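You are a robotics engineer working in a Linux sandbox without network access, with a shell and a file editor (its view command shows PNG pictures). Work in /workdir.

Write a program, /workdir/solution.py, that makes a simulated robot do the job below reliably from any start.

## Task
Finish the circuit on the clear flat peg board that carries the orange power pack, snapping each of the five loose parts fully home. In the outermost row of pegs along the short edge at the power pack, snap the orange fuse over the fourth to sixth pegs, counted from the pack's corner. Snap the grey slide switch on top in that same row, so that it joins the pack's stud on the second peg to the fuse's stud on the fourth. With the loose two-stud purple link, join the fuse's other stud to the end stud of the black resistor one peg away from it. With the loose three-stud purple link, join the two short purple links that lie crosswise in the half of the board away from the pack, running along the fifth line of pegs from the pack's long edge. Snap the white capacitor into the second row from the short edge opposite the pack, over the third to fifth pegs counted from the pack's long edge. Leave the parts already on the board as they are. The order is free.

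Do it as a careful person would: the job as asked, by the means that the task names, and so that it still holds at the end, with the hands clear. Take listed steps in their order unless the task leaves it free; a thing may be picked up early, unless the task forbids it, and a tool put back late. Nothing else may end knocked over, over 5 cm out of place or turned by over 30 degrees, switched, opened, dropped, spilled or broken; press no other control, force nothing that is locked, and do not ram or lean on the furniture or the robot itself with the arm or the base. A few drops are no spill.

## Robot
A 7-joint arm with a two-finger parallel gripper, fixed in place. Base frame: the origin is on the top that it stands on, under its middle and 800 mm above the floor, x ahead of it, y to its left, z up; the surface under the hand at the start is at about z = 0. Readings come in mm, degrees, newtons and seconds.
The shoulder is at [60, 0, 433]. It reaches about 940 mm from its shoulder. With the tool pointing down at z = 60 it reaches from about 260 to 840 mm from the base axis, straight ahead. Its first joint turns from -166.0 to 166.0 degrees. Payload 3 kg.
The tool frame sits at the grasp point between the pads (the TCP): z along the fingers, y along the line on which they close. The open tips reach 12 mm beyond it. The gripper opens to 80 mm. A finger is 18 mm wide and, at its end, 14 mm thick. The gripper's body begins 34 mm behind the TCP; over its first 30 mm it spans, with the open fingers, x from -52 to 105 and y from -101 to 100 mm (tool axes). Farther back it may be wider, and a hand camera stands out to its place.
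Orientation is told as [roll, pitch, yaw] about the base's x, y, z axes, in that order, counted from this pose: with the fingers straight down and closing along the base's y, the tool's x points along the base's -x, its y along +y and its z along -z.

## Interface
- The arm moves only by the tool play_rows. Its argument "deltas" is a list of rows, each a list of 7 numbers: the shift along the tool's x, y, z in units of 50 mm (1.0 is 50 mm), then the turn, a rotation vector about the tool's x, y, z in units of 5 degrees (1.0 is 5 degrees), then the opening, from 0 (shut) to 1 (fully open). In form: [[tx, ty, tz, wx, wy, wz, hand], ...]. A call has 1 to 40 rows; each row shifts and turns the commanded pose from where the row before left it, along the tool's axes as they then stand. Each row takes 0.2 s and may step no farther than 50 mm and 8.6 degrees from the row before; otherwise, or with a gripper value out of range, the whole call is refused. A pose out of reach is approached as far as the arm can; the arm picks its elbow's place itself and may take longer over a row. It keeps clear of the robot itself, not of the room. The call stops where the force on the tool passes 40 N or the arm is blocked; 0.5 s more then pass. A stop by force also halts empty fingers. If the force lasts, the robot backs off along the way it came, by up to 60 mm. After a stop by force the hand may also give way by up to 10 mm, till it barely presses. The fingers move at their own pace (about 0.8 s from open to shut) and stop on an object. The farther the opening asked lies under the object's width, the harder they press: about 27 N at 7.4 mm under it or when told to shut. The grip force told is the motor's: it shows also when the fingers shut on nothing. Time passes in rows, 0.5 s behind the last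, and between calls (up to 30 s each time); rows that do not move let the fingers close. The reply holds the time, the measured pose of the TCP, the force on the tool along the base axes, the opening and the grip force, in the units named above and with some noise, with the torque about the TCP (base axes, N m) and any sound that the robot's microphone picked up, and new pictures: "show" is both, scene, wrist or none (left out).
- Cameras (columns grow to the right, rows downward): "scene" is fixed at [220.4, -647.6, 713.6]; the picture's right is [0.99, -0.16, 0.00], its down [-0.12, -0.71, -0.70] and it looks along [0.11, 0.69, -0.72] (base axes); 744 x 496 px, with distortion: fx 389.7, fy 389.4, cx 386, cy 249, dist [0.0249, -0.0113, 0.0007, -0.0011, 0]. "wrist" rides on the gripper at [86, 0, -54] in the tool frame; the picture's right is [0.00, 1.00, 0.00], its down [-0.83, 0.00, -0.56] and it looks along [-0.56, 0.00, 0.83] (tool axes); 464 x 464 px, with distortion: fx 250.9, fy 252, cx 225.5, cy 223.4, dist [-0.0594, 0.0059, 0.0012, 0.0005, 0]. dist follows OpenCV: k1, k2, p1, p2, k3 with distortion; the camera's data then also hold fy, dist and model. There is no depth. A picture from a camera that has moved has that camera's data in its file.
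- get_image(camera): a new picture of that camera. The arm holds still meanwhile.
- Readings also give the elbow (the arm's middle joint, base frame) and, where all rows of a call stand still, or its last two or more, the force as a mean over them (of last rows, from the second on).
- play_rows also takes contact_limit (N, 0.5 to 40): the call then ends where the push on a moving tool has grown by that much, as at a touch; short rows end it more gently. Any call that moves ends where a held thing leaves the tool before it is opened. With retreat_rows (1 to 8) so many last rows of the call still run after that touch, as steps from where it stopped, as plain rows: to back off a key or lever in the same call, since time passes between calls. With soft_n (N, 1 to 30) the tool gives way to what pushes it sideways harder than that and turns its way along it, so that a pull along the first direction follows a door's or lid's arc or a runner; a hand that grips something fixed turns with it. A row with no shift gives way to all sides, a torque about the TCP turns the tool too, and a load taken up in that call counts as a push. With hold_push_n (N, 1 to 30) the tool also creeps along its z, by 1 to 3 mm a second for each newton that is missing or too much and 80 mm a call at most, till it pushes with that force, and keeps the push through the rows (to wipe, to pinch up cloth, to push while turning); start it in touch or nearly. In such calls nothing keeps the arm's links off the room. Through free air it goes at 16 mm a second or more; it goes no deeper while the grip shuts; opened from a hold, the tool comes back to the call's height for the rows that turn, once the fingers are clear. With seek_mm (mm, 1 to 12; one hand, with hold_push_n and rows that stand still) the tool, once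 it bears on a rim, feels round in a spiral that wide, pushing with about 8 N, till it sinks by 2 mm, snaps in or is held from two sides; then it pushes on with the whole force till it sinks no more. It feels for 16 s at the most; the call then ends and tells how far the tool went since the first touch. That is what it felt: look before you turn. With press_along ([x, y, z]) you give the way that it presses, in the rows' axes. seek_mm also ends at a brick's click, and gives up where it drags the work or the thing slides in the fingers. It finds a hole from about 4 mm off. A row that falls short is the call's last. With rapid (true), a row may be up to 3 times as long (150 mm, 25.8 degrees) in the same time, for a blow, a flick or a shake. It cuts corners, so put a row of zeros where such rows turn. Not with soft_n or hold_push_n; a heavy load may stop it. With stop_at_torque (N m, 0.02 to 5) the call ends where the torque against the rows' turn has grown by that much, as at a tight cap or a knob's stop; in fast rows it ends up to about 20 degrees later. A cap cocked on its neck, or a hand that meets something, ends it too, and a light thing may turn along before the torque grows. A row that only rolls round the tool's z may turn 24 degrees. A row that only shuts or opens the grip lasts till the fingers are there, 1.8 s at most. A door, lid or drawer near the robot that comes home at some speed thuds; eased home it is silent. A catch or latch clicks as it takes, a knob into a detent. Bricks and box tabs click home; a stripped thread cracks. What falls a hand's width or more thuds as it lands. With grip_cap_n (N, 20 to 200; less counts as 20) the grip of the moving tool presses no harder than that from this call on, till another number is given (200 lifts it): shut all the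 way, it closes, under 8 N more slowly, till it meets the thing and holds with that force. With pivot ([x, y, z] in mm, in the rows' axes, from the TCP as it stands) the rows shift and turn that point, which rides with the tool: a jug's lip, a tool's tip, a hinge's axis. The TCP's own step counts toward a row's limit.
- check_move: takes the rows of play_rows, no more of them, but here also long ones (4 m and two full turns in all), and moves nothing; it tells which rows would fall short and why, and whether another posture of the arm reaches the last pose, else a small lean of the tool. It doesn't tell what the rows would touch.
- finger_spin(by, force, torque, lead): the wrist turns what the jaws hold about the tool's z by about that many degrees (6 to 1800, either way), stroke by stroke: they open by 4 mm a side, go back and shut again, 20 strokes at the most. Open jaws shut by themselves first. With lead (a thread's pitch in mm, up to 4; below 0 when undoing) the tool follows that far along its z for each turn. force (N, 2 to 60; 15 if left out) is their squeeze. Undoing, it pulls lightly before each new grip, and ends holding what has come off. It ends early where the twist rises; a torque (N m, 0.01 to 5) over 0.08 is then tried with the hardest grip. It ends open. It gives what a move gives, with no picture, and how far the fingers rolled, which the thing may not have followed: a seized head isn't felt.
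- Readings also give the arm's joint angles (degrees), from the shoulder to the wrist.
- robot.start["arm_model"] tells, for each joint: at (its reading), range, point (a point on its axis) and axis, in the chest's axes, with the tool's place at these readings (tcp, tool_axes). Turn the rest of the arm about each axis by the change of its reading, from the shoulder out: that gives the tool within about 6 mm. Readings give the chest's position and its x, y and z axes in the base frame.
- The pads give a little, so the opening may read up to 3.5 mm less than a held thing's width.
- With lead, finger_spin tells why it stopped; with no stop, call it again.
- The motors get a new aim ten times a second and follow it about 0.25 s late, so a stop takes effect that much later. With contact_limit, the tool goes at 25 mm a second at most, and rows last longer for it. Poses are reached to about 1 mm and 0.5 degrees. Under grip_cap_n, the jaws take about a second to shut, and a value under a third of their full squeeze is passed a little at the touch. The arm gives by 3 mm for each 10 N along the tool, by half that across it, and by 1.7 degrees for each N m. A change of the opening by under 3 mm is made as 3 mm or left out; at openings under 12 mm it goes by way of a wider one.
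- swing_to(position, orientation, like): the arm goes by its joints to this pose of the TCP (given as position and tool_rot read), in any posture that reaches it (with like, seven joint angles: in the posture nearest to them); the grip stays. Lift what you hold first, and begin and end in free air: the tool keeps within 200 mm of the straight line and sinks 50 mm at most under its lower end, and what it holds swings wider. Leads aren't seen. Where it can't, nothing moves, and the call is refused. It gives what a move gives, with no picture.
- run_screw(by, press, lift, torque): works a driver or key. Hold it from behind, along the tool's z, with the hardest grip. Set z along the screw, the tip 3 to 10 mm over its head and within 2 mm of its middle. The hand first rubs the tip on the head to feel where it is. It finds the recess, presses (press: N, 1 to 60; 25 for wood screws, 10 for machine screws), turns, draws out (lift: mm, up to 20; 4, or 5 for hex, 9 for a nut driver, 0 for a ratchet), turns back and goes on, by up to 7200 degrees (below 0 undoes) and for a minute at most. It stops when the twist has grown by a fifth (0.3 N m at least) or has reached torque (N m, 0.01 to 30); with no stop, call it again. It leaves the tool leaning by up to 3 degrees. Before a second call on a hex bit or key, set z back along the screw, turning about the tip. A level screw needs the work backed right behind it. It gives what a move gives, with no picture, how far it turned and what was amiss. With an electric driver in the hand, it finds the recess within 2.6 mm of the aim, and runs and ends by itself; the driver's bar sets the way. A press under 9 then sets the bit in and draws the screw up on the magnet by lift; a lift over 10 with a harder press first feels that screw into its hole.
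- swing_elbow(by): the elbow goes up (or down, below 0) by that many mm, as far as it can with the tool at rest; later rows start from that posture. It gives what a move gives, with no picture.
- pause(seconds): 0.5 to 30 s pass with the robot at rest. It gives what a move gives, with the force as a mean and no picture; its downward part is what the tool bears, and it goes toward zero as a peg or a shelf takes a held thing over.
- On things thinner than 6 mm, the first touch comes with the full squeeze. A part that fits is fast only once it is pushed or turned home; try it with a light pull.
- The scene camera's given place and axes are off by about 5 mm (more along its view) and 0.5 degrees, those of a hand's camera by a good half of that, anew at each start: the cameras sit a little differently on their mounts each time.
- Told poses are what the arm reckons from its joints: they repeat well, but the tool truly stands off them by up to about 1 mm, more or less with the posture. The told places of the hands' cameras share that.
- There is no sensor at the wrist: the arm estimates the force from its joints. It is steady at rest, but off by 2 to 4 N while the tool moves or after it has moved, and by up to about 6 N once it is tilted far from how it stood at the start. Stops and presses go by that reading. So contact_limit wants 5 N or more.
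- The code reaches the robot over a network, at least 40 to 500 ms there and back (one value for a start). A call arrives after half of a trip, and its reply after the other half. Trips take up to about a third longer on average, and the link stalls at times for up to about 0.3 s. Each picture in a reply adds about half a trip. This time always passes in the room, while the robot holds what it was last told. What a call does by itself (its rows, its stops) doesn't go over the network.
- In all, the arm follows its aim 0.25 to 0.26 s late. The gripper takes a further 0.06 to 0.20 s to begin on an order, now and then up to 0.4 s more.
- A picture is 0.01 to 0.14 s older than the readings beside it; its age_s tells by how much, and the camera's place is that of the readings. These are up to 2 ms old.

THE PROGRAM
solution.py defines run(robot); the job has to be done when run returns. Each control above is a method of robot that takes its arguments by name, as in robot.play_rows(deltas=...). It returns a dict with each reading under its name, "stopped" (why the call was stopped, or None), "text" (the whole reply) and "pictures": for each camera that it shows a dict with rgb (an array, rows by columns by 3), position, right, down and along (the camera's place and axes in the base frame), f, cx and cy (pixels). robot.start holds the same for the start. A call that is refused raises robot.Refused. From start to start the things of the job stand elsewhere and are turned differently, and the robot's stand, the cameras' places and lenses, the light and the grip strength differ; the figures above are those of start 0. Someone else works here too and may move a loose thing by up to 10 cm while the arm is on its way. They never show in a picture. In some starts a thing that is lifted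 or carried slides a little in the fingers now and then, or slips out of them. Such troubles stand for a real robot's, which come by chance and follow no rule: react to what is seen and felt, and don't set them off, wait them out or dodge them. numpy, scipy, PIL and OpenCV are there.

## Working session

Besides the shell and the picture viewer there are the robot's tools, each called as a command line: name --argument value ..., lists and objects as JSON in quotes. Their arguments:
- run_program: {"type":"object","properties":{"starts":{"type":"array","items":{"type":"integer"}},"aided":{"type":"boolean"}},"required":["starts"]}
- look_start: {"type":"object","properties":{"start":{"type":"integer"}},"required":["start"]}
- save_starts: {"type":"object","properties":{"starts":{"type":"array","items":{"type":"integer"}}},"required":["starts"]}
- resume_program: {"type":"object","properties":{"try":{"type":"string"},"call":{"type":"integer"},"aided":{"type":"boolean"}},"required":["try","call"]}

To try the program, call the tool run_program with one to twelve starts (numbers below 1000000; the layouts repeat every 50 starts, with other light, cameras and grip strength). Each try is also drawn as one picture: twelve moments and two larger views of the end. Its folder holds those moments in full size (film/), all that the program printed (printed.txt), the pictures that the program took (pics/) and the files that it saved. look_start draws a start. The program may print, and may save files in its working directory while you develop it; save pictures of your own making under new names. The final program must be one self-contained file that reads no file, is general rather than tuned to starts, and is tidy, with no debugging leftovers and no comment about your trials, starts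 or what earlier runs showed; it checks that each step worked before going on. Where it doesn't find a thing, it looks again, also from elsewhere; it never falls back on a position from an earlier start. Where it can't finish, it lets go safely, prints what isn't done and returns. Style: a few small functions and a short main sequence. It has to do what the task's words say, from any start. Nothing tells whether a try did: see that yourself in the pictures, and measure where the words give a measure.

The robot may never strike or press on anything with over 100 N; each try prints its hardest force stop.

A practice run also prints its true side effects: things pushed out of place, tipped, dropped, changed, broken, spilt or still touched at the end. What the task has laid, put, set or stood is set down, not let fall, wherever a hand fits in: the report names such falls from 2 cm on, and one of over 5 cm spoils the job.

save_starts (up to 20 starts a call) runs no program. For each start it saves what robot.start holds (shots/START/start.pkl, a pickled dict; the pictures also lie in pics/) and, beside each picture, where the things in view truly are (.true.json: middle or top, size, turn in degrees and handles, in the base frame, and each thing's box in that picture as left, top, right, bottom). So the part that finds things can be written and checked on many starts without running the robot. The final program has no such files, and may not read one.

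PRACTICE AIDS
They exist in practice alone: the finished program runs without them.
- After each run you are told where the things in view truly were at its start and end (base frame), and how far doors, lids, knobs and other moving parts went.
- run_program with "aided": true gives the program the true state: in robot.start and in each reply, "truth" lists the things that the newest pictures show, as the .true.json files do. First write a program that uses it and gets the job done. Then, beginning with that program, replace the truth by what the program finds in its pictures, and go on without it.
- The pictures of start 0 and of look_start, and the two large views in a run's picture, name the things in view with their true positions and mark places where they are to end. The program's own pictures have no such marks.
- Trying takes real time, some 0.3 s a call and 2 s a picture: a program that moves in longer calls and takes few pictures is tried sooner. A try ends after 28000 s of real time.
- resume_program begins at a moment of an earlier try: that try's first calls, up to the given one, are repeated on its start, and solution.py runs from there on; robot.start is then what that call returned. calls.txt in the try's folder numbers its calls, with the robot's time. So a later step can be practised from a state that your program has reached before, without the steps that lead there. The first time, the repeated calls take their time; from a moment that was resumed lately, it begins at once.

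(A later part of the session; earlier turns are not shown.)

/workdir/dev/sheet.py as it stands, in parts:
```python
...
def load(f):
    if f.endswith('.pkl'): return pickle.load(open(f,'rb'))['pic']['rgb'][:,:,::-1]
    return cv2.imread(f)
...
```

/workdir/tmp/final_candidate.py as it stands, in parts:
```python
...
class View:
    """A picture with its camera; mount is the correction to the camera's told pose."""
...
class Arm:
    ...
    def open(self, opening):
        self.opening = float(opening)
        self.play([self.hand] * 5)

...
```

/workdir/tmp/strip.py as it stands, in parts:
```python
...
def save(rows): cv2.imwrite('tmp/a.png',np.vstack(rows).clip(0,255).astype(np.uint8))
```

```bash
cd /workdir; sed -n 430,1030p solution.py
```

```text
    turn = wrap(2 * np.degrees(np.arctan2(dy, dx)), 2 * heading(place)) / 2
    T = pose(x, y, max(z - 9, 0), turn)
    along, across, _ = apply(inv(T), points[(votes > 0).sum(0) >= 2]).T
    ends = np.percentile(along[(abs(along) < 0.8 * KINDS[name].length) & (abs(across) < 4)], (2, 98))
    share = np.ptp(ends) / KINDS[name].length
    return T @ pose(ends.mean() * (share < 1.1)) if share > 0.4 else None


def marks(name):
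    """The studs and printed lines of a part: place along it, half length and half width."""
    kind = KINDS[name]
    lines = [(at, 2, 12.5) for at in (-21.25, 21.25)] if kind.ink else [(at - 14, 5.5, 7.5) for at in kind.studs[1:]]
    return lines + [(at, 5.5, 5.5) for at in kind.studs]


def sight(view, parts, T, play):
    """Seeks each open mark of parts, given in the frame T, within play; gives rows of place, pixel and score."""
    found = []
    for name, place in parts:
        seen = seen_edges(view, name, T @ place, 3 + play, FINE)
        for at, half_x, half_y in marks(name):
            point = apply(place, [at, 0, BODY])
            covered = any(above[2, 3] > place[2, 3] and outline(other, above, point) < 5 for other, above in parts)
            if covered or not view.shows(apply(T @ place, [[at - half_x, 0, BODY], [at + half_x, 0, BODY]])).all():
                continue
            model = expected_edges(view, name, T @ place, at, 3, FINE)
            left, right = (round(model.shape[1] // 2 + (at + side * half_x) * FINE) for side in (-1, 1))
            top, bottom = (round(model.shape[0] // 2 + side * half_y * FINE) for side in (-1, 1))
            more = 2 * play * FINE + 1
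            score, shift = match(seen[top:bottom + more, left:right + more], model[top:bottom + 1, left:right + 1])
            found.append([*point, *view.project(apply(T @ place, [at, 0, BODY] + np.append(shift / FINE, 0))), score])
    return np.reshape(found, (-1, 6))


def refine(views, parts, T, freedom, plays, mount_freedom=np.zeros(6)):
    """Fits the frame T of some parts, and the camera's mount if it is free, to the parts' marks.

    The freedoms tell how far each pose may be off. Gives the frame and, for each view, which marks agree.
    """
    scale = np.concatenate([freedom, mount_freedom])
    cameras = [view.camera for view in views]

    def misses(change):
        for view, camera, found in zip(views, cameras, sightings):
            view.camera = camera @ pose(*(change * scale)[6:])
            yield view.project(apply(T @ pose(*(change * scale)[:6]), found[:, :3])) - found[:, 3:5]

    def residuals(change, tolerance):
        weights = np.maximum(np.concatenate(sightings)[:, 5:] - 0.3, 0.01) / 0.2
        miss = np.concatenate(list(misses(change)))
        return np.append(weights * miss / (1 + (norm(miss, axis=1, keepdims=True) / tolerance) ** 2) ** 0.45, change)

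    change = np.zeros(12)
    for play in plays:
        sightings = [sight(view, parts, T @ pose(*(change * scale)[:6]), play) for view in views]
        for tolerance in (10.0, 3.0, 1.0):
            change = least_squares(residuals, change, args=[tolerance]).x
        agree = [(norm(miss, axis=1) < 1.6) & (found[:, 5] > 0.4) for miss, found in zip(misses(change), sightings)]
    return T @ pose(*(change * scale)[:6]), agree


def dark_places(views, board):
    """Places round the board where the views show something dark in place of the bare table."""
    points = apply(pose(*board[:2, 3]), grid(600, 600, 0.1))
    shown = np.array([view.shows(points) for view in views])
    greys = np.array([cv2.medianBlur(view.sample(points).mean(-1).clip(0, 255).astype(np.uint8), 5) for view in views])
    votes = (np.where(greys > 0.55 * np.median(greys[shown]), 1, -1) * shown).sum(0)
    return points[(votes < 0) & (off_board(board, points) > 10)]



# Moving

def polar(T):
    """A hand pose about the shoulder: distance, bearing, height, twist, pitch and roll."""
    x, y = T[:2, 3] - SHOULDER
    bearing = np.degrees(np.arctan2(y, x))
    roll, pitch, yaw = Rotation.from_matrix(T[:3, :3]).as_euler("xyz", degrees=True)
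    return np.array([np.hypot(x, y), bearing, T[2, 3], wrap(yaw - bearing, np.mean(TWIST)), pitch, roll])


def from_polar(distance, bearing, height, twist=0.0, pitch=0.0, roll=0.0):
    return pose(*SHOULDER, yaw=bearing) @ pose(distance, 0, height, twist, pitch, roll)


def route(start, goal, step=35.0):
    """Hand poses from start to goal that curve round the robot and keep the wrist in its range."""
    first, last = polar(start), polar(goal)
    change = last - first
    length = norm([change[0], change[2], np.radians(change[1]) * max(first[0], last[0])])
    turn = abs(change[1] + change[3]) + norm(change[4:])
    count = int(max(length / step, turn / 7)) + 1
    return [from_polar(*(first + change * (i + 1) / count)) for i in range(count)]


def at_height(T, height):
    return pose(z=height - T[2, 3]) @ T


def perch(T, height=150, twist=None):
    """The upright hand pose high above a pose, or as near to that as the arm reaches."""
    distance, bearing, _, own_twist, _, _ = polar(T)
    return from_polar(np.clip(distance, 355, 730), bearing, height, own_twist if twist is None else twist)


def pressing(point, yaw, lean):
    """The pose of a leaning hand whose fingertips have their lowest edge at a point."""
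    return pose(*point, yaw, lean) @ pose(-min(lean, 8), 0, TIP)


def pressings(point, shift):
    """Hand poses that can press on a point all along a shift, leaning where it is too near or too far."""
    near, far = sorted(norm(point[:2] + part * shift - SHOULDER) for part in (0, 1))
    bearing = polar(pose(*point[:2] + shift / 2))[1]
    if far > 735:
        ways = [(175, np.interp(far, [735, 800], [0, 16]))]
    elif near < 315:
        ways = [(0, np.interp(near, [200, 315], [28, 0]))]
    else:
        ways = [(twist, 0) for twist in (0, 90, 175, -85)]
    return [pressing(point, bearing + twist, lean) for twist, lean in ways]


class Arm:
    def __init__(self, robot):
        self.robot, self.reply = robot, robot.start
        self.opening = 80.0
        self.snaps = self.pops = 0

    @property
    def hand(self):
        return pose(*self.reply["position"], *self.reply["tool_rot"][::-1])

    @property
    def force(self):
        return np.array(self.reply["force"], float)

    @property
    def clicks(self):
        return self.snaps + self.pops

    def note(self, reply):
        """Takes in a reply, counting the parts heard to latch and unlatch; gives why the arm stopped early, or None."""
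        self.reply = reply
        sounds = "".join(re.findall(r"heard:.*", reply["text"]))
        self.snaps += sounds.count("snap")
        self.pops += sounds.count("pop")
        return reply["stopped"]

    def rows(self, path):
        tool = np.diag([-1.0, 1, -1, 1])
        steps = [tool @ inv(start) @ end @ tool for start, end in zip([self.hand] + path, path)]
        turns = [Rotation.from_matrix(step[:3, :3]).as_rotvec(degrees=True) for step in steps]
        return [np.r_[step[:3, 3] / 50, turn / 5, self.opening / 80].tolist() for step, turn in zip(steps, turns)]

    def play(self, path, **options):
        """Runs through hand poses; gives why the arm stopped early, or None."""
        rows = self.rows(path)
        for i in range(0, len(rows), 40):
            if stopped := self.note(self.robot.play_rows(deltas=rows[i:i + 40], **options)):
                return stopped

    def move(self, goal, within=3.0):
        """Goes to a pose and corrects what is left of the error."""
        ends = np.array([[-30, 0, 0], [30, 0, 0]])
        for _ in range(4):
            stopped = self.play(route(self.hand, goal) + [goal])
            if stopped:
                raise Setback(stopped)
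            error = abs(apply(self.hand, ends) - apply(goal, ends)).max()
            if error < within:
                return
        if error > 5:
            raise Setback("a pose is out of reach")

    def rise(self, height=SAFE):
        if self.hand[2, 3] < height - 3:
            self.move(at_height(self.hand, height), within=5.0)

    def swing(self, goal):
        """Goes from one perch to another by the joints, which keeps the elbow upright; gives whether it has."""
        _, bearing, _, twist, _, _ = polar(goal)
        position, orientation = goal[:3, 3].tolist(), [0, 0, float(heading(goal))]
        posture = [float(bearing), 20, 0, 130, 0, 30, float(-twist)]
        try:
            return not self.note(self.robot.swing_to(position=position, orientation=orientation, like=posture))
        except self.robot.Refused:
            return False

    def leave_mast(self):
        """Comes away from the stand's mast. If the forearm lies round it, the hand passes behind it and rises first."""
        _, bearing, height, _, _, _ = polar(self.hand)
        detour = [(480, bearing, height), (480, 170, height)] + [(400, 180, 500, 0, -15), (330, 180, 650, 0, -30)] * 4
        while bearing > 90 and not self.swing(from_polar(480, 80, 280)) and detour:
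            self.play(route(self.hand, from_polar(*detour.pop(0))))

    def soar(self, goal):
        """Takes the empty hand to a perch."""
        self.rise()
        if self.hand[2, 3] < 135:
            self.move(perch(self.hand), within=5.0)
        if not self.swing(goal):
            self.move(goal, within=5.0)

    def approach(self, goal, opening):
        """Takes the empty hand down to a pose from the perch above it."""
        self.soar(perch(goal))
        self.opening = float(opening)
        self.travel(goal, SAFE)

    def travel(self, goal, height):
        """Goes to a pose by way of a height."""
        self.rise(height)
        self.move(at_height(goal, max(height, goal[2, 3])), within=5.0)
        if goal[2, 3] < height:
            self.move(goal, within=2.0)

    def touch(self, goal):
        """Creeps toward a pose till the hand meets something; gives whether it has."""
        return bool(self.play(route(self.hand, goal, 1.0), contact_limit=6.5))

    def open(self, opening):
        self.opening = float(opening)
        self.play([self.hand] * 5)

    def press(self, goal, aslant):
        """Pushes down toward a pose till a snap or 28 N, then eases off. Aslant is the sideways share of the push."""
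        rest, snaps, sunk = self.force, self.snaps, np.zeros(3)
        self.touch(goal)
        for _ in range(25):
            push = self.force - rest
            if self.snaps > snaps or push[2] > 28:
                break
            step = np.append(0.2 * (push[:2] + aslant * push[2]), -1.5)
            sunk += step
            self.play([pose(*step) @ self.hand] * 2)
        eased = pose(*-sunk) @ self.hand
        self.play(route(self.hand, eased, 4.0) + [pose(z=15) @ eased])

    def tap(self, top, way):
        """Presses briefly, with about 23 N, on what the fingertips meet at a pose, leaning the push one way."""
        slant = np.append(0.3 * pose(yaw=way)[:2, 0], -1)
        stroke = [pose(*slant * depth) @ top for depth in (0, 1.75, 3.5, 5.25, 7, 7)]
        above = [pose(z=height) @ top for height in (16, 8, 3)]
        self.play(route(self.hand, above[0]) + above[1:] + stroke + [above[2], above[0]])

    def slide(self, shift):
        """Shifts the hand slowly over the table, then lifts it."""
        self.play([pose(*shift * part) @ self.hand for part in np.linspace(0, 1, int(norm(shift) / 5) + 2)])
        self.rise()

    def drag(self, start, shift):
        """Presses the fingers down at a pose and slides what lies there over the table."""
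        self.move(pose(z=14) @ start)
        if not self.touch(pose(z=-5) @ start):
            raise Setback("there was nothing to slide")
        self.play([self.hand] * 5, hold_push_n=13)
        self.slide(shift)


# The job

class Bench:
    """The arm, and what it knows of the board and the loose parts."""

    def __init__(self, robot):
        self.arm = Arm(robot)
        self.start = None
        self.mount = np.eye(4)
        self.board = None
        self.dark = None
        self.bearings = []
        self.slid = np.zeros(2)
        self.fitted = list(FITTED)
        self.loose = {}
        self.touched = {}
        self.tried = {}
        self.missed = []
        self.load = self.held = None
        self.wary = self.tipped = False
        self.rolls = 0
        self.spare_presses = 25

    def parts(self):
        return [(seat.name, seated(seat)) for seat in self.fitted]

    def known_parts(self, but=None):
        """The fitted and the loose parts with their poses on the table."""
        return ([(name, self.board @ place) for name, place in self.parts()]
                + [(name, T) for name, T in self.loose.items() if name != but])

    def open_seats(self):
        return [seat for seat in WANTED if seat not in self.fitted]

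    def snapped(self):
        return self.fitted[len(FITTED):]

    def unlatched(self):
        """How many of the parts on the board aren't latched, going by the snaps and pops heard."""
        return max(0, len(self.snapped()) - self.arm.snaps + self.arm.pops)

    # Looking

    def look(self):
        return View(self.arm.robot.get_image(camera="wrist")["pictures"]["wrist"], self.mount)

    def look_from(self, T, height, twist):
        self.arm.soar(perch(T, height, twist))
        return self.look()

    def look_round(self, T, height, spread=0):
        """Views from four sides, one after the other."""
        twists = (-90, 0, 90, 180) if polar(self.arm.hand)[3] < 45 else (180, 90, 0, -90)
        return (self.look_from(T @ pose(yaw=-twist) @ pose(spread), height, twist) for twist in twists)

    def track_board(self, view):
        """Updates the board's pose from a view; gives whether the view bears it out."""
        board, (agree,) = refine([view], self.parts(), self.board, (3, 3, 0, 1, 0, 0), (4, 2))
        if agree.sum() < max(3, 0.6 * len(agree)):
            return False
        self.board = board
        return True

    def check_board(self, view):
        if not self.track_board(view):
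            self.find_board([self.board])
            raise Setback("the board has moved")

    def board_in(self, view):
        """The board's pose as one view shows it, or None. The camera's told height may be a little off."""
        for _, rough in spot(view, "board", 12)[:2]:
            board, (agree,) = refine([view], self.parts(), rough, (10, 10, 10, 5, 0, 0), (7, 3))
            if agree.sum() >= max(12, 0.7 * len(agree)):
                return at_height(board, 0)

    def find_board(self, places):
        for place in places:
            for view in self.look_round(place, 270):
                if (board := self.board_in(view)) is not None:
                    self.board = board
                    self.track_board(view)
                    return
        raise Setback("the board isn't in sight")

    def calibrate(self, high):
        """Finds how the hand's camera sits on its mount, from high views of the board and from low ones."""
        places = [T[:2, 3] for T in map(self.board_in, high) if T is not None]
        self.board[:2, 3] = np.mean(places or [self.board[:2, 3]], 0)
        views = high + list(self.look_round(self.board, 140, spread=45))
        self.board, agree = refine(views, self.parts(), self.board, (5, 5, 0, 2, 0, 0), (12, 7, 3, 2),
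                                   mount_freedom=(5, 5, 5, 0.5, 0.5, 0.5))
        if sum(marks.sum() < 0.5 * len(marks) - 2 for marks in agree) > 2:
            raise Setback("the views of the board disagree")
        self.mount = inv(views[0].told) @ views[0].camera

    def survey(self):
        """Finds the board, calibrates the hand's camera on it, and maps what stands round it."""
        self.arm.leave_mast()
        self.start = self.arm.hand
        scene = View(self.arm.robot.get_image(camera="scene")["pictures"]["scene"], on_hand=False)
        self.find_board([T for _, T in spot(scene, "board", 12) if polar(T)[0] < 950][:3] + [self.start])
        high = list(self.look_round(self.board, 270))
        self.calibrate(high)
        self.dark = cKDTree(dark_places(high, self.board)[:, :2])
        names = {seat.name for seat in WANTED}
        for view in high:
            self.note_parts(view, names - set(self.loose))
        self.search(names)
        self.bearings = [polar(T)[1] for T in (self.board, *self.loose.values())]

    def is_open(self, points):
        """Which points lie on the board or on the open table, not among the things that stand round."""
        return (off_board(self.board, points) < 10) | (self.dark.query(points[..., :2])[0] > 50)

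    def on_table(self, name, T):
        """Whether a part lies flat and face up on the table, clear of the board."""
        line = spine(name, T)
        return not self.tipped and line[:, 2].max() < 3 and off_board(self.board, line).min() > KINDS[name].width / 2

    def note_parts(self, view, names):
        """Notes where named parts lie on the table. Half a long link looks like a short one, so the links compete."""
        links = {name for name in KINDS if "link" in name}
        hits = [(score + 0.08 * (name == "three-stud link"), name, T)
                for name in sorted(names | (links if links & names else set()))
                for score, T in recognise(view, name, lambda T: self.on_table(name, T) and self.is_open(T[:3, 3]))]
        for score, name, T in sorted(hits, key=lambda hit: hit[0]):
            beaten = any(rival > score and norm(other[:2, 3] - T[:2, 3]) < 25 for rival, _, other in hits)
            if name in names and not beaten:
                self.loose[name] = T

    def search(self, names, first=()):
        """Looks round from above all that is known, then round the board, till the named parts are found."""
        ring = [self.board @ pose(yaw=turn) @ pose(280) for turn in range(0, 360, 45)]
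        ring = [T for T in sorted(ring, key=lambda T: polar(T)[0]) if self.dark.query(T[:2, 3])[0] > 130]
        visited = []
        while names - set(self.loose):
            places = [T for T in (*first, *self.loose.values(), self.start, *ring, self.board)
                      if all(norm(T[:2, 3] - other[:2, 3]) > 90 for other in visited)]
            if not places:
                return
            visited.append(places[0])
            for view in self.look_round(places[0], 240):
                self.note_parts(view, names - set(self.loose))
                if not names - set(self.loose):
                    return

    def is_known(self, name, T):
        """Whether what looks like the named part at T is rather a like part that is known to lie there."""
        return any(KINDS[other].width == KINDS[name].width and outline(other, place, T[:3, 3]) < 0
                   and abs(T[:3, 0] @ place[:3, 1]) < 0.3 for other, place in self.known_parts(name))

    def search_closely(self, name, place):
        """Seeks a loose part near a place from four sides at once. It may lie tilted, or be a tipped link."""
        views = list(self.look_round(place, 240))
        for view in views:
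            self.track_board(view)
        fits = [refine(views, [(name, pose())], at_height(T, 8), (10, 10, 10, 10, 20, 0), (9, 6, 4, 2))[0]
                for view in views for tone, T in spot(view, name, 14)
                if norm(T[:2, 3] - place[:2, 3]) < 170 and self.is_open(T[:3, 3]) and not self.is_known(name, T)
                and (tone > KINDS[name].least[0] or off_board(self.board, T[:3, 3]) < 60)]
        fits = [T for T in fits if resembles(views, name, T) and not self.is_known(name, T)]
        if fits:
            self.loose[name] = max(fits, key=lambda T: likeness(views, name, T))
            self.tipped = "link" in name and is_on_edge(views, name, self.loose[name])
        elif "link" in name and name in self.touched:
            if (T := stray_link(views, name, self.touched[name], self.known_parts(), self.is_open)) is not None:
                self.loose[name], self.tipped = T, True

    def locate(self, name):
        """The rough pose of a loose part, freshly seen."""
        last = self.loose.pop(name, self.touched.get(name, self.board))
        self.tipped = False
        if not self.wary:
            self.note_parts(self.look_from(last, 150, 90), {name})
        if name not in self.loose:
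            self.search_closely(name, last)
        self.search({name}, [last])
        if name not in self.loose:
            raise Setback(f"the {name} isn't in sight")
        return self.loose[name]

    def track_part(self, view, name, T, freedom, plays):
        view.mask(name, T, True)
        T, (agree,) = refine([view], [(name, pose())], T, freedom, plays)
        if agree.sum() < len(marks(name)) - (2 if KINDS[name].ink else 1):
            raise Setback(f"the {name} isn't where it was expected")
        return T

    def track_load(self, view):
        """Updates the held part's pose in the hand, where it has either slid down or sits a little aside."""
        expected = self.arm.hand @ self.held
        T = self.track_part(view, self.load, expected, (1, 1, 2, 1, 1.5, 0), (6, 3, 2))
        if T[2, 3] > expected[2, 3] - 1.2:
            T = self.track_part(view, self.load, expected, (2, 1, 0.5, 1, 1, 0), (4, 2))
        self.held = inv(self.arm.hand) @ T

    # Planning

    def has_room(self, hand, spare=0):
        """Whether a hand pose is in range and clear of what stands round the work."""
        return (REACH[0] + spare < norm(apply(hand, WRIST)[:2] - SHOULDER) < REACH[1] - spare
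                and TWIST[0] + spare / 4 < polar(hand)[3] < TWIST[1] - spare / 4
                and self.dark.query(apply(hand, PALM)[:, :2])[0].min() > 8 + spare)

    def clash(self, points, name=None):
        """How deep points lie in the board or in the parts, but for the named loose one."""
        local = apply(inv(self.board), points)[:, :2]
        tops = [(abs(local - block[:2]) < block[2:4]).all(1) * block[4] for block in BLOCKS]
        tops += [(tops[0] > 0) * (norm((local + (14, 0)) % 28 - 14, axis=1) < 4) * (PLATE + STUD)]
        tops += [relief(other, T, points) for other, T in self.known_parts(name)]
        return max(0, (np.max(tops, 0) - points[:, 2]).max())

    def is_free(self, hand, spare=0):
        """Whether a hand pose has room, and the gripper's body is clear of the board's pack and lead too."""
        return self.has_room(hand, spare) and not self.clash(apply(hand, PALM))

    def trouble(self, name, T, grip):
        """How much speaks against a grip on a part that lies at T; 0 if nothing does."""
        hand = T @ gripping(grip)
        distance = norm(apply(hand, WRIST)[:2] - SHOULDER)
        return (abs(distance - np.clip(distance, *REACH)) + 100 * (not TWIST[0] < polar(hand)[3] < TWIST[1])
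                + 100 * (not self.has_room(hand))
                + 3 * self.clash(np.vstack([fingers(hand, opening_for(name, grip)), apply(hand, PALM)]), name))

    def best_grip(self, name, T):
        """The plainest good grip on a part that lies at T, rather one unlike those that have just missed it."""
        def cost(grip):
            oddness = abs(grip.at) + grip.side % 180 + grip.lean + 5 * abs(grip.skew + grip.across + grip.cant)
            alike = sum(abs(grip.at - other.at) + abs(opening_for(name, grip) - opening_for(name, other)) < 8
                        for other in self.missed)
            return self.trouble(name, T, grip) + 0.02 * oddness + 5 * alike

        return min(grips(name), key=cost)

    def side(self, seat, board, spare=0):
        """The way round in which the hand can serve a seat, or None. At 180 the camera is away from the pack."""
        for side in (180, 0):
            hands = (board @ seated(seat) @ pose(at, yaw=side) for at in {seat.grip.at, seat.press})
            if all(norm(hand[:2, 3] - SHOULDER) < FINE_REACH - spare and self.has_room(hand, spare) for hand in hands):
                return side

    def sweep(self, shift):
        """The board's poses along a shift."""
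        return [pose(*shift * part) @ self.board for part in np.linspace(0, 1, 12)]

    def in_the_way(self, shift):
        return [name for name, T in self.loose.items()
                if min(off_board(board, spine(name, T)).min() for board in self.sweep(shift)[1:]) < 25]

    def board_can_slide(self, shift):
        rim = grid(*BOARD, 0.08).reshape(-1, 3)
        gaps = [self.dark.query(apply(board, rim)[:, :2])[0].min() for board in self.sweep(shift)]
        return min(gaps) > min(gaps[0] - 3, 14) and self.handle(shift) is not None

    def handle(self, shift):
        """The hand pose on a bare place, nearest the board's middle, by which the board can be slid; or None."""
        for place in HANDLES[is_bare(HANDLES, 15)]:
            for hand in pressings(apply(self.board, place), shift):
                tips = fingers(inv(self.board) @ hand, 0)
                if self.is_free(hand) and self.has_room(pose(*shift) @ hand) and is_bare(tips, 6).all():
                    return hand

    def plan_slide(self, groups):
        """A short shift of the board, past few loose parts, that brings one of the groups of seats into reach."""
        for seats in groups:
            shifts = (shift for shift in SHIFTS
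                      if all(self.side(seat, pose(*shift) @ self.board, 16) is not None for seat in seats))
            for shift in sorted(islice(shifts, 300), key=lambda shift: norm(shift) + 80 * len(self.in_the_way(shift))):
                if self.board_can_slide(shift):
                    return shift
        raise Setback("the board can't be brought into reach")

    def rolling(self, name, T, spare=0):
        """The upright hand pose that takes a link at T by its ends, if the hand can lean to and fro there; or None."""
        for side in (90, -90):
            upright = pose(*T[:2, 3], yaw=heading(T) + side)
            distance, _, _, twist, _, _ = polar(upright)
            hands = [upright @ pose(x * spare, y * spare) @ pinching(lean)
                     for lean in ROLL for x in (-1, 1) for y in (-1, 1)]
            if (abs(twist) < 25 and ROLL_REACH[0] + spare < distance < ROLL_REACH[1] - spare
                    and all(self.is_free(hand) and not self.clash(fingers(hand, 80), name) for hand in hands)):
                return upright

    def is_handy(self, T):
        """Whether the hand has room to grip the held part anywhere, or to roll it over, if it lies about at T."""
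        if self.tipped:
            return self.rolling(self.load, T, 10) is not None
        places = [T @ pose(x, y) for x in (-30, 30) for y in (-8, 8)]
        return any(all(self.is_free(place @ gripping(Grip(side=side)), 15) for place in places) for side in (0, 180))

    def free_place(self, boards):
        """The nearest handy place where the held part has bare table all round, clear of the given boards too."""
        now = self.arm.hand @ self.held
        margin = grid(KINDS[self.load].length / 2 + 35, 45, 0.1).reshape(-1, 3)
        for shift in SHIFTS:
            bearing = polar(pose(*shift) @ now)[1]
            T = pose(*now[:2, 3] + shift, yaw=bearing + 90 if self.tipped else heading(now))
            if (min(self.bearings) - 18 < bearing < max(self.bearings) + 18
                    and all(off_board(board, apply(T, margin)).min() > 0 for board in (self.board, *boards))
                    and self.is_free(T @ inv(self.held)) and self.is_handy(T)
                    and not self.clash(apply(T, margin), self.load)):
                return T
        raise Setback(f"there is no room for the {self.load}")

    # Sliding

    def slide_board(self, shift):
        hand = self.handle(shift)
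        if hand is None:
            raise Setback("the board has no place to slide it by")
        self.arm.approach(pose(z=60) @ hand, 80)
        self.check_board(self.look())
        self.arm.open(0)
        before = self.board
        try:
            self.arm.drag(hand, shift)
        finally:
            self.find_board([self.arm.hand, before])
            self.slid += self.board[:2, 3] - before[:2, 3]

    def bring_in_reach(self, seat):
        """Slides the board, if need be, till the hand can serve a seat; gives the way round in which it can."""
        if self.side(seat, self.board) is None:
            shift = self.plan_slide([{seat, *self.open_seats()}, {seat}])
            for name in self.in_the_way(shift):
                self.move_aside(name, self.locate(name), self.sweep(shift))
            self.slide_board(shift)
        if self.side(seat, self.board) is None:
            raise Setback("the board didn't slide far enough")
        return self.side(seat, self.board)

    def return_board(self):
        """Slides the board back to where it stood. That goes in stages, because it turns when it is pushed far."""
        for _ in range(3):
            if norm(self.slid) > 15:
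                self.slide_board(-self.slid / np.ceil(norm(self.slid) / 120))
        if norm(self.slid) > 15:
            raise Setback("the board isn't back in its place")

    # Handling
```

```bash
cd /workdir; sed -n 1030,1298p solution.py; head -60 runs/079_start43/calls.txt; ls runs/079_start43/pics | head -60
```

```text
    def pick(self, name, T, grip):
        """Grips a loose part and lifts it. The hand looks twice on the way down, or else feels its way."""
        arm, hold = self.arm, gripping(grip)
        if not self.has_room(T @ hold):
            raise Setback(f"the hand has no room at the {name}")
        self.touched[name] = T
        arm.approach(T @ hold @ pose(z=45), opening_for(name, grip))
        if self.on_table(name, T) and not self.clash(fingers(T @ hold, arm.opening), name):
            for height, plays in ((12, (5, 2)), (6, (2,))):
                T = at_height(self.track_part(self.look(), name, T, (5, 5, 0.5, 5, 0, 0), plays), 0)
                arm.move(T @ hold @ pose(z=height), 1.0)
        else:
            arm.move(T @ hold @ pose(z=24), 1.0)
        arm.touch(pose(z=0 if grip.cant else -0.6) @ T @ hold)
        short = (arm.hand - T @ hold)[2, 3]
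        if short > 2.5 + 0.5 * len(self.missed):
            raise Setback(f"the fingers met something beside the {name}")
        arm.open(0)
        if not (1 if self.tipped else span(name, grip) - 4) < arm.reply["gripper_width"] < span(name, grip) + 2:
            arm.open(opening_for(name, grip))
            raise Setback(f"the {name} isn't in the fingers")
        self.load, self.held = name, inv(pose(z=short) @ gripping(grip._replace(skew=0, cant=0)))
        arm.move(pose(z=CARRY - spine(name, T)[:, 2].min()) @ arm.hand)

    def release(self):
        self.loose[self.load] = self.touched[self.load] = self.arm.hand @ self.held
        self.arm.open(np.clip(self.arm.reply["gripper_width"] + 5, 17, 80))
        self.load = None
        self.arm.move(pose(z=25) @ self.arm.hand)

    def carry(self, goal):
        """Takes the held part to above a pose, as low as the pack and its lead allow."""
        hand = at_height(goal, CARRY) @ inv(self.held)
        width = KINDS[self.load].width
        load = apply(self.held, grid(KINDS[self.load].length / 2 + 10, width / 2 + 20, 0.1).reshape(-1, 3))
        way = route(at_height(self.arm.hand, hand[2, 3]), hand, 10)
        self.arm.travel(hand, hand[2, 3] + max(self.clash(apply(T, np.vstack([load, PALM])), self.load) for T in way))

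    def place(self, seat):
        """Sets the held part on its seat, guided by the marks on the part and on the board."""
        arm, name = self.arm, seat.name
        self.carry(self.board @ seated(seat))
        for height, follow_board in ((7, self.check_board), (4, self.track_board)):
            view = self.look()
            view.mask(name, arm.hand @ self.held, False)
            follow_board(view)
            self.track_load(view)
            goal = self.board @ seated(seat) @ inv(self.held)
            arm.move(pose(z=height) @ goal, 0.6)
        arm.touch(pose(z=-2) @ goal)
        self.release()

    def miss(self, seat):
        """How far the points of the part at a seat lie beside their places."""
        view = self.look()
        self.track_board(view)
        home = self.board @ seated(seat)
        T = self.track_part(view, seat.name, home @ pose(z=1), (2, 2, 0.5, 2, 1, 0), (3, 2))
        return (spine(seat.name, T) - spine(seat.name, home))[:, :2]

    def square(self, seat):
        """Sets the part just placed straight by a light squeeze, if it has come to lie askew on its seat."""
        arm, width = self.arm, KINDS[seat.name].width
        for _ in range(3):
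            if not 1.1 < abs(self.miss(seat) @ (self.board @ seated(seat))[:2, 1]).max() < 4:
                return
            hand = self.board @ seated(seat) @ inv(self.held)
            arm.open(width + 8)
            arm.move(pose(z=10) @ hand)
            arm.move(pose(z=1.5) @ hand, 0.5)
            arm.open(width - 1)
            arm.open(width + 5)
            arm.move(pose(z=25) @ hand)

    def hover(self, seat, side):
        self.arm.approach(self.board @ seated(seat) @ pose(z=40, yaw=side), KINDS[seat.name].width + 8)

    def push(self, seat, side, aslant=np.zeros(2)):
        """Presses once on the part at a seat."""
        top = self.board @ seated(seat) @ pose(seat.press, 0, BODY + TIP, side)
        self.arm.open(ASTRIDE if seat == SWITCH else 0)
        self.arm.move(pose(z=20) @ top)
        self.arm.move(pose(z=8) @ top, 0.7)
        self.arm.press(pose(z=-3) @ top, aslant)

    def tap(self, seat, side):
        """Taps a part that has sunk without latching, leaning the push all ways in turn, till it latches."""
        arm = self.arm
        for turn in 45 * np.arange(24):
            arm.opening = float(KINDS[seat.name].width + 8)
            arm.move(self.board @ seated(seat) @ pose(z=40, yaw=side))
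            before = self.board
            self.check_board(self.look())
            self.slid += self.board[:2, 3] - before[:2, 3]
            arm.open(ASTRIDE)
            for way in (turn, turn + 180):
                latched = arm.snaps - arm.pops
                arm.tap(self.board @ seated(seat) @ pose(seat.press, 0, BODY + TIP, side), way)
                if arm.snaps - arm.pops > latched:
                    return

    def snap(self, seat, side):
        """Presses a seated part down and toward its place till it is heard to latch, or another to spring."""
        for _ in range(2 if seat == SWITCH else 5):
            miss = self.miss(seat)
            if norm(miss, axis=1).max() > 3.5:
                raise Setback(f"the {seat.name} lies beside its seat")
            self.push(seat, side, -0.35 * miss.mean(0) / max(norm(miss.mean(0)), 0.8))
            if seat == SWITCH and self.arm.clicks == self.tried[seat]:
                self.tap(seat, side)
            if self.arm.clicks > self.tried[seat]:
                return
            self.arm.open(KINDS[seat.name].width + 8)
        raise Setback(f"the {seat.name} didn't snap home")

    def secure(self):
        """Presses parts again till all are latched; first the newest, if only one is loose."""
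        while self.unlatched() and self.spare_presses > 0:
            for seat in self.snapped()[-1:] * (2 if self.unlatched() == 1 else 0) + SPRINGY:
                if self.unlatched() and seat in self.fitted:
                    self.spare_presses -= 3 if seat == SWITCH else 1
                    self.press_again(seat)

    def press_again(self, seat):
        side = self.bring_in_reach(seat)
        self.hover(seat, side)
        if seat == SWITCH:
            self.tap(seat, side)
        else:
            self.check_board(self.look())
            self.push(seat, side)

    def lay_aside(self, boards=()):
        """Sets the held part down on the bare table."""
        T = self.free_place(boards)
        self.carry(T)
        self.arm.move(pose(z=12) @ T @ inv(self.held))
        self.arm.touch(pose(z=-6) @ T @ inv(self.held))
        self.release()

    def draw_clear(self, name, T):
        """Slides a part that lies against the board away from it, with a finger on either side of its middle."""
        local = apply(inv(self.board), T[:3, 3])[:2]
        axis = np.argmax(abs(local) - BOARD)
        hands = [pose(*T[:2, 3], T[2, 3] + BODY + TIP, heading(T) + side) for side in (-90, 90)]
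        hand = max(hands, key=lambda hand: self.has_room(hand) - self.clash(apply(hand, PALM)))
        self.arm.approach(pose(z=40) @ hand, 22)
        self.arm.drag(hand, 40 * np.sign(local[axis]) * self.board[:2, axis])

    def draw_near(self, name, T):
        """Rakes a part that lies too far off into reach, with the leaning fingers set down behind it."""
        distance, bearing, _, twist, _, _ = polar(T)
        skew = twist % 180 - 90
        behind = KINDS[name].width / 2 + 6 + 0.4 * max(abs(skew) - 15, 0)
        way = pose(*T[:2, 3], 3.5, bearing + 180 + np.clip(skew, -15, 15))
        start = pressing(apply(way, (-behind, 0, 0)), heading(way), 36)
        shift = (distance + 20 - REACH[1]) * way[:2, 0]
        self.arm.approach(pose(z=12) @ start, 0)
        self.arm.touch(start)
        self.arm.slide(shift)
        self.loose[name] = pose(*shift) @ T

    def move_aside(self, name, T, boards=()):
        """Takes a part to a free place."""
        grip = self.best_grip(name, T)
        if polar(T)[0] > REACH[1] and not self.has_room(T @ gripping(grip)):
            return self.draw_near(name, T)
        tips = fingers(T @ gripping(grip), opening_for(name, grip))
        if off_board(self.board, T[:3, 3]) > 0 and self.clash(tips, name) > 1:
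            return self.draw_clear(name, T)
        self.missed.append(grip)
        self.pick(name, T, grip)
        self.missed.clear()
        self.lay_aside(boards)

    def roll_over(self, name, upright):
        """Pinches a tipped link by its ends and rolls it onto its next face, twice one way and twice the other."""
        arm, (first, last) = self.arm, ROLL if self.rolls % 4 < 2 else ROLL[::-1]
        self.rolls += 1
        arm.approach(pose(z=15) @ upright @ pinching(first), 80)
        arm.touch(upright @ pinching(first))
        arm.open(0)
        if abs(arm.reply["gripper_width"] - KINDS[name].length) > 4:
            arm.open(80)
            raise Setback(f"the {name} isn't held by its ends")
        self.load, self.held = name, inv(arm.hand) @ self.loose[name]
        arm.travel(pose(z=8) @ upright @ pinching(last), 35)
        arm.touch(pose(z=-2) @ upright @ pinching(last))
        self.release()

    def fetch(self, name, found, grip):
        """Picks a loose part up, after moving or righting it if it can't be gripped that way as it was found."""
        for _ in range(TRIES):
            for T in sorted((found, found @ pose(yaw=180)), key=lambda T: abs(polar(T @ gripping(grip))[3] - 45)):
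                if self.on_table(name, T) and not self.trouble(name, T, grip):
                    return self.pick(name, T, grip)
            if self.tipped and (upright := self.rolling(name, found)) is not None:
                self.roll_over(name, upright)
            else:
                self.move_aside(name, found)
            found = self.locate(name)
        raise Setback(f"the {name} can't be brought to hand")

    def next_seat(self):
        """An untried seat whose support is in place, rather one that is in reach and whose part is too; or None."""
        missing = [seat.name for seat in self.open_seats()]
        ready = [seat for seat in WANTED if seat not in self.tried and seat.after not in missing]
        if ready:
            seat = min(ready, key=lambda seat: (max(polar(self.loose.get(seat.name, self.board))[0], REACH[1]),
                                                self.side(seat, self.board) is None))
            self.tried[seat] = self.arm.clicks
            return seat

    def fit(self, seat):
        side = self.bring_in_reach(seat)
        found = self.locate(seat.name)
        if self.tipped or apart(seat.name, found, self.board @ seated(seat)) > 2:
            self.fetch(seat.name, found, seat.grip._replace(side=side))
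            self.place(seat)
            self.square(seat)
        else:
            self.hover(seat, side)
        self.snap(seat, side)
        self.fitted.append(seat)
        del self.loose[seat.name]

    def free_hand(self):
        """Lays aside a part that is still held, or notes where it slipped out; then lifts the hand."""
        self.arm.play([self.arm.hand])
        if self.load and self.arm.reply["gripper_width"] > 1:
            try:
                self.lay_aside()
            except Setback:
                self.arm.touch(at_height(self.arm.hand, 0))
                self.release()
        elif self.load:
            self.loose[self.load] = self.touched[self.load] = self.arm.hand
            self.load = None
        self.arm.rise()

    def persist(self, step, *args):
        """Tries a step till it works, each time with a free hand and every other time warily; gives whether it has."""
        for attempt in range(TRIES):
            self.wary = attempt % 2 == 1
            try:
                self.free_hand()
                step(*args)
                return True
            except Exception as setback:
                print("Setback:", setback)
        return False


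def run(robot):
    bench = Bench(robot)
    if bench.persist(bench.survey):
        while seat := bench.next_seat():
            bench.persist(bench.fit, seat)
            bench.persist(bench.secure)
        for step in (bench.return_board, bench.secure, bench.return_board):
            bench.persist(step)
    bench.persist(bench.arm.rise, 150)
    for seat in WANTED:
        print(f"Fitted: the {seat.name}." if seat in bench.fitted else f"Not done: the {seat.name} isn't snapped home.")
    if bench.unlatched():
        print(f"Not done: {bench.unlatched()} of the parts on the board won't stay latched.")
    if norm(bench.slid) > 15:
        print("Not done: the board isn't back where it stood.")
1 0.9 s play_rows
2 1.1 s get_image
3 16.7 s swing_to
4 16.9 s get_image
5 19.0 s swing_to
6 19.2 s get_image
7 22.3 s swing_to
8 22.5 s get_image
9 25.6 s swing_to
10 25.9 s get_image
11 28.9 s swing_to
12 29.1 s get_image
13 33.8 s swing_to
14 34.0 s get_image
15 37.0 s swing_to
16 37.2 s get_image
17 40.4 s swing_to
18 40.6 s get_image
19 43.6 s swing_to
20 43.9 s get_image
21 60.5 s swing_to
22 60.7 s get_image
23 66.0 s swing_to
24 66.2 s get_image
25 70.5 s swing_to
26 70.7 s get_image
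27 75.0 s swing_to
28 75.2 s get_image
29 78.1 s swing_to
30 78.3 s get_image
31 80.3 s play_rows
32 83.2 s swing_to
33 83.5 s get_image
34 85.2 s swing_to
35 87.1 s play_rows
36 88.4 s play_rows
37 88.6 s get_image
38 90.0 s play_rows
39 90.2 s get_image
40 91.5 s play_rows
41 93.6 s play_rows
42 95.6 s play_rows
43 96.8 s play_rows
44 101.5 s play_rows
45 101.8 s get_image
46 103.5 s play_rows
47 104.6 s play_rows
48 104.8 s get_image
49 106.5 s play_rows
50 107.7 s play_rows
51 109.9 s play_rows
52 111.8 s play_rows
53 112.9 s play_rows
54 113.2 s get_image
55 113.8 s get_image
56 116.1 s play_rows
57 117.2 s play_rows
58 118.4 s play_rows
59 119.5 s play_rows
60 120.7 s play_rows
000_scene.json
000_scene.png
000_wrist.json
000_wrist.png
002_scene.json
002_scene.png
005_wrist.json
005_wrist.png
007_wrist.json
007_wrist.png
010_wrist.json
010_wrist.png
012_wrist.json
012_wrist.png
015_wrist.json
015_wrist.png
017_wrist.json
017_wrist.png
020_wrist.json
020_wrist.png
023_wrist.json
023_wrist.png
025_wrist.json
025_wrist.png
028_wrist.json
028_wrist.png
031_wrist.json
031_wrist.png
033_wrist.json
033_wrist.png
036_wrist.json
036_wrist.png
038_wrist.json
038_wrist.png
042_wrist.json
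042_wrist.png
047_wrist.json
047_wrist.png
049_wrist.json
049_wrist.png
057_wrist.json
057_wrist.png
060_wrist.json
060_wrist.png
067_wrist.json
067_wrist.png
068_wrist.json
068_wrist.png
095_wrist.json
095_wrist.png
099_wrist.json
099_wrist.png
101_wrist.json
101_wrist.png
109_wrist.json
109_wrist.png
112_wrist.json
112_wrist.png
118_wrist.json
118_wrist.png
```

```bash
cd /workdir; sed -n 60,260p runs/079_start43/calls.txt | awk '{printf "%s:%s:%s  ", $1,$2,$4} END {print ""}'; ls runs/079_start43/pics/*.png | sed -n 30,200p | xargs -n1 basename | tr '\n' ' '; cat dev/load.py; cat tmp/s26.py | head -50; ls runs/079_start43
```

```text
60:120.7:play_rows  61:121.8:play_rows  62:124.0:play_rows  63:125.1:play_rows  64:126.2:play_rows  65:127.4:play_rows  66:128.5:play_rows  67:129.7:play_rows  68:130.8:play_rows  69:131.9:play_rows  70:133.1:play_rows  71:134.8:play_rows  72:135.8:play_rows  73:137.1:play_rows  74:138.1:play_rows  75:139.4:play_rows  76:142.4:swing_to  77:142.6:get_image  78:145.3:swing_to  79:146.7:play_rows  80:148.0:play_rows  81:148.3:get_image  82:149.6:play_rows  83:149.8:get_image  84:151.1:play_rows  85:153.2:play_rows  86:155.2:play_rows  87:156.3:play_rows  88:159.3:play_rows  89:159.5:get_image  90:161.1:play_rows  91:162.3:play_rows  92:162.5:get_image  93:164.1:play_rows  94:166.5:play_rows  95:168.4:play_rows  96:169.5:play_rows  97:169.8:get_image  98:170.4:get_image  99:172.7:play_rows  100:173.9:play_rows  101:175.0:play_rows  102:177.4:play_rows  103:178.5:play_rows  104:179.7:play_rows  105:180.9:play_rows  106:182.1:play_rows  107:183.3:play_rows  108:184.4:play_rows  109:186.1:play_rows  110:187.1:play_rows  111:188.4:play_rows  112:189.3:play_rows  113:191.5:play_rows  114:194.3:swing_to  115:195.8:play_rows  116:197.0:play_rows  117:197.2:get_image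  118:198.6:play_rows  119:200.1:play_rows  120:201.3:swing_to  121:201.6:get_image  122:203.8:play_rows  123:206.0:swing_to  124:207.5:play_rows  125:208.6:play_rows  126:208.8:get_image  127:210.2:play_rows  128:211.8:play_rows  129:213.0:swing_to  130:213.3:get_image  131:215.5:play_rows  132:217.5:swing_to  133:219.0:play_rows  134:220.1:play_rows  135:220.3:get_image  136:221.7:play_rows  137:223.2:play_rows  138:224.4:swing_to  139:224.7:get_image  140:226.9:play_rows  141:228.9:swing_to  142:230.4:play_rows  143:231.6:play_rows  144:231.8:get_image  145:233.2:play_rows  146:234.7:play_rows  147:235.9:swing_to  148:236.2:get_image  149:238.6:play_rows  150:240.6:swing_to  151:242.1:play_rows  152:243.2:play_rows  153:243.4:get_image  154:244.8:play_rows  155:246.3:play_rows  156:248.5:swing_to  157:248.7:get_image  158:251.7:play_rows  159:253.7:swing_to  160:255.2:play_rows  161:256.4:play_rows  162:256.6:get_image  163:258.0:play_rows  164:259.6:play_rows  165:260.8:swing_to  166:261.0:get_image  167:263.5:play_rows  168:265.5:swing_to  169:267.0:play_rows  170:268.1:play_rows  171:268.4:get_image  172:269.9:play_rows  173:271.4:play_rows  174:272.8:swing_to  175:273.0:get_image  176:275.3:play_rows  177:277.3:swing_to  178:278.8:play_rows  179:279.9:play_rows  180:280.1:get_image  181:281.5:play_rows  182:283.0:play_rows  183:284.3:swing_to  184:284.5:get_image  185:286.7:play_rows  186:287.6:play_rows  187:288.7:play_rows  188:289.6:play_rows  189:290.6:play_rows  
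118_wrist.png 119_wrist.png 141_wrist.png 145_wrist.png 151_wrist.png 155_wrist.png 161_wrist.png 165_wrist.png 171_wrist.png 175_wrist.png 180_wrist.png 185_wrist.png 190_wrist.png 195_wrist.png 200_wrist.png 205_wrist.png 210_wrist.png 214_wrist.png import sys, os
sys.path.insert(0, '/workdir/dev')
exec("".join(open(f'/workdir/dev/p{i}.py').read() for i in (1, 2, 3)))
import geo, pickle
np.set_printoptions(suppress=True, linewidth=170, precision=2)
def P(T): return np.array([*T[:3, 3], *Rotation.from_matrix(T[:3, :3]).as_euler("xyz", degrees=True)[::-1]]).round(2)
def true_board(s):
    b = [x for x in geo.things(s) if x['name'] == 'circuit board'][0]
    return pose(*b['centre'][:2], 0, b['yaw'])
exec(open('/workdir/dev/load.py').read())
import json
from PIL import Image
d='runs/071_start26/pics/'
def V(n, mount=np.eye(4)):
    p=json.load(open(f'{d}{n:03d}_wrist.json')); p['rgb']=np.array(Image.open(f'{d}{n:03d}_wrist.png').convert('RGB'))
    return View(p, mount)
ns=[7,10,12,15,17,19,22,24]
import glob
print(sorted(glob.glob(d+'*wrist.png'))[:14])
ns=[int(os.path.basename(f)[:3]) for f in sorted(glob.glob(d+'*wrist.png'))]
print(ns[:25])
views=[V(n) for n in ns[2:10]]
parts=[(s.name,seated(s)) for s in FITTED]
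b=pose(531,86,0,18)
for y in (18,198,108,288):
    b1,(a,)=refine([V(ns[1])],parts,pose(531,86,0,y),(10,10,0,5,0,0),(7,3)); print(y,P(b1),a.sum(),len(a))
ims=[np.array(Image.open(f'{d}{n:03d}_wrist.png').convert('RGB')) for n in ns[2:10]]
Image.fromarray(np.vstack([np.hstack(ims[:4]),np.hstack(ims[4:])])).save('tmp/s26.png')
b1,(a,)=refine([V(ns[1])],parts,pose(531,86,0,18),(10,10,0,5,0,0),(7,3))
for plays in ((7,),(7,3),(7,3,2),(7,7,3,2),(10,7,3,2)):
    views=[V(n) for n in ns[2:10]]
    b2,agree=refine(views,parts,b1,(5,5,0,2,0,0),plays,mount_freedom=(5,5,5,.5,.5,.5))
    print(plays,P(b2),[f"{a.sum()}/{len(a)}" for a in agree],P(inv(views[0].told)@views[0].camera))
for n in ns[2:10]:
    b2,(a,)=refine([V(n)],parts,pose(531,86,0,18),(10,10,0,5,0,0),(10,7,3)); print(n,P(b2),a.sum(),len(a))
calls.txt
film
film.png
pics
printed.txt
solution.py
```

```bash
cd /workdir; cat > tmp/s43.py <<'EOF'
exec(open('/workdir/dev/load.py').read())
import json, glob
from PIL import Image
d='runs/079_start43/pics/'
ns=[int(os.path.basename(f)[:3]) for f in sorted(glob.glob(d+'*wrist.png'))]
print(ns)
def V(n, mount=np.eye(4)):
    p=json.load(open(f'{d}{n:03d}_wrist.json')); p['rgb']=np.array(Image.open(f'{d}{n:03d}_wrist.png').convert('RGB'))
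    return View(p, mount)
sel=[141,145,151,155]
ims=[np.array(Image.open(f'{d}{n:03d}_wrist.png').convert('RGB')) for n in sel]
Image.fromarray(np.hstack(ims)).save('tmp/s43.png')
for n in sel: print(n, json.load(open(f'{d}{n:03d}_wrist.json')))
EOF
python tmp/s43.py
```

```text
[0, 5, 7, 10, 12, 15, 17, 20, 23, 25, 28, 31, 33, 36, 38, 42, 47, 49, 57, 60, 67, 68, 95, 99, 101, 109, 112, 118, 119, 141, 145, 151, 155, 161, 165, 171, 175, 180, 185, 190, 195, 200, 205, 210, 214]
141 {'position': [928.5, 91.0, 154.3], 'right': [0.0209, -0.9998, -0.001], 'down': [-0.9499, -0.0201, 0.3121], 'along': [-0.312, -0.0056, -0.9501], 'f': 250.9, 'cx': 225.5, 'cy': 223.4, 'fy': 252.0, 'dist': [-0.0594, 0.0059, 0.0012, 0.0005, 0], 'model': 'radial', 'age_s': 0.033}
145 {'position': [862.0, 151.6, 324.2], 'right': [0.1861, -0.9826, -0.0018], 'down': [-0.8143, -0.1553, 0.5593], 'along': [-0.5498, -0.1025, -0.829], 'f': 250.9, 'cx': 225.5, 'cy': 223.4, 'fy': 252.0, 'dist': [-0.0594, 0.0059, 0.0012, 0.0005, 0], 'model': 'radial', 'age_s': 0.026}
151 {'position': [927.5, 91.2, 153.6], 'right': [0.0242, -0.9997, 0.0002], 'down': [-0.9495, -0.0229, 0.3129], 'along': [-0.3128, -0.0077, -0.9498], 'f': 250.9, 'cx': 225.5, 'cy': 223.4, 'fy': 252.0, 'dist': [-0.0594, 0.0059, 0.0012, 0.0005, 0], 'model': 'radial', 'age_s': 0.041}
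155 {'position': [862.0, 152.0, 324.1], 'right': [0.1864, -0.9825, 0.0007], 'down': [-0.8136, -0.154, 0.5605], 'along': [-0.5507, -0.105, -0.8281], 'f': 250.9, 'cx': 225.5, 'cy': 223.4, 'fy': 252.0, 'dist': [-0.0594, 0.0059, 0.0012, 0.0005, 0], 'model': 'radial', 'age_s': 0.018}
```

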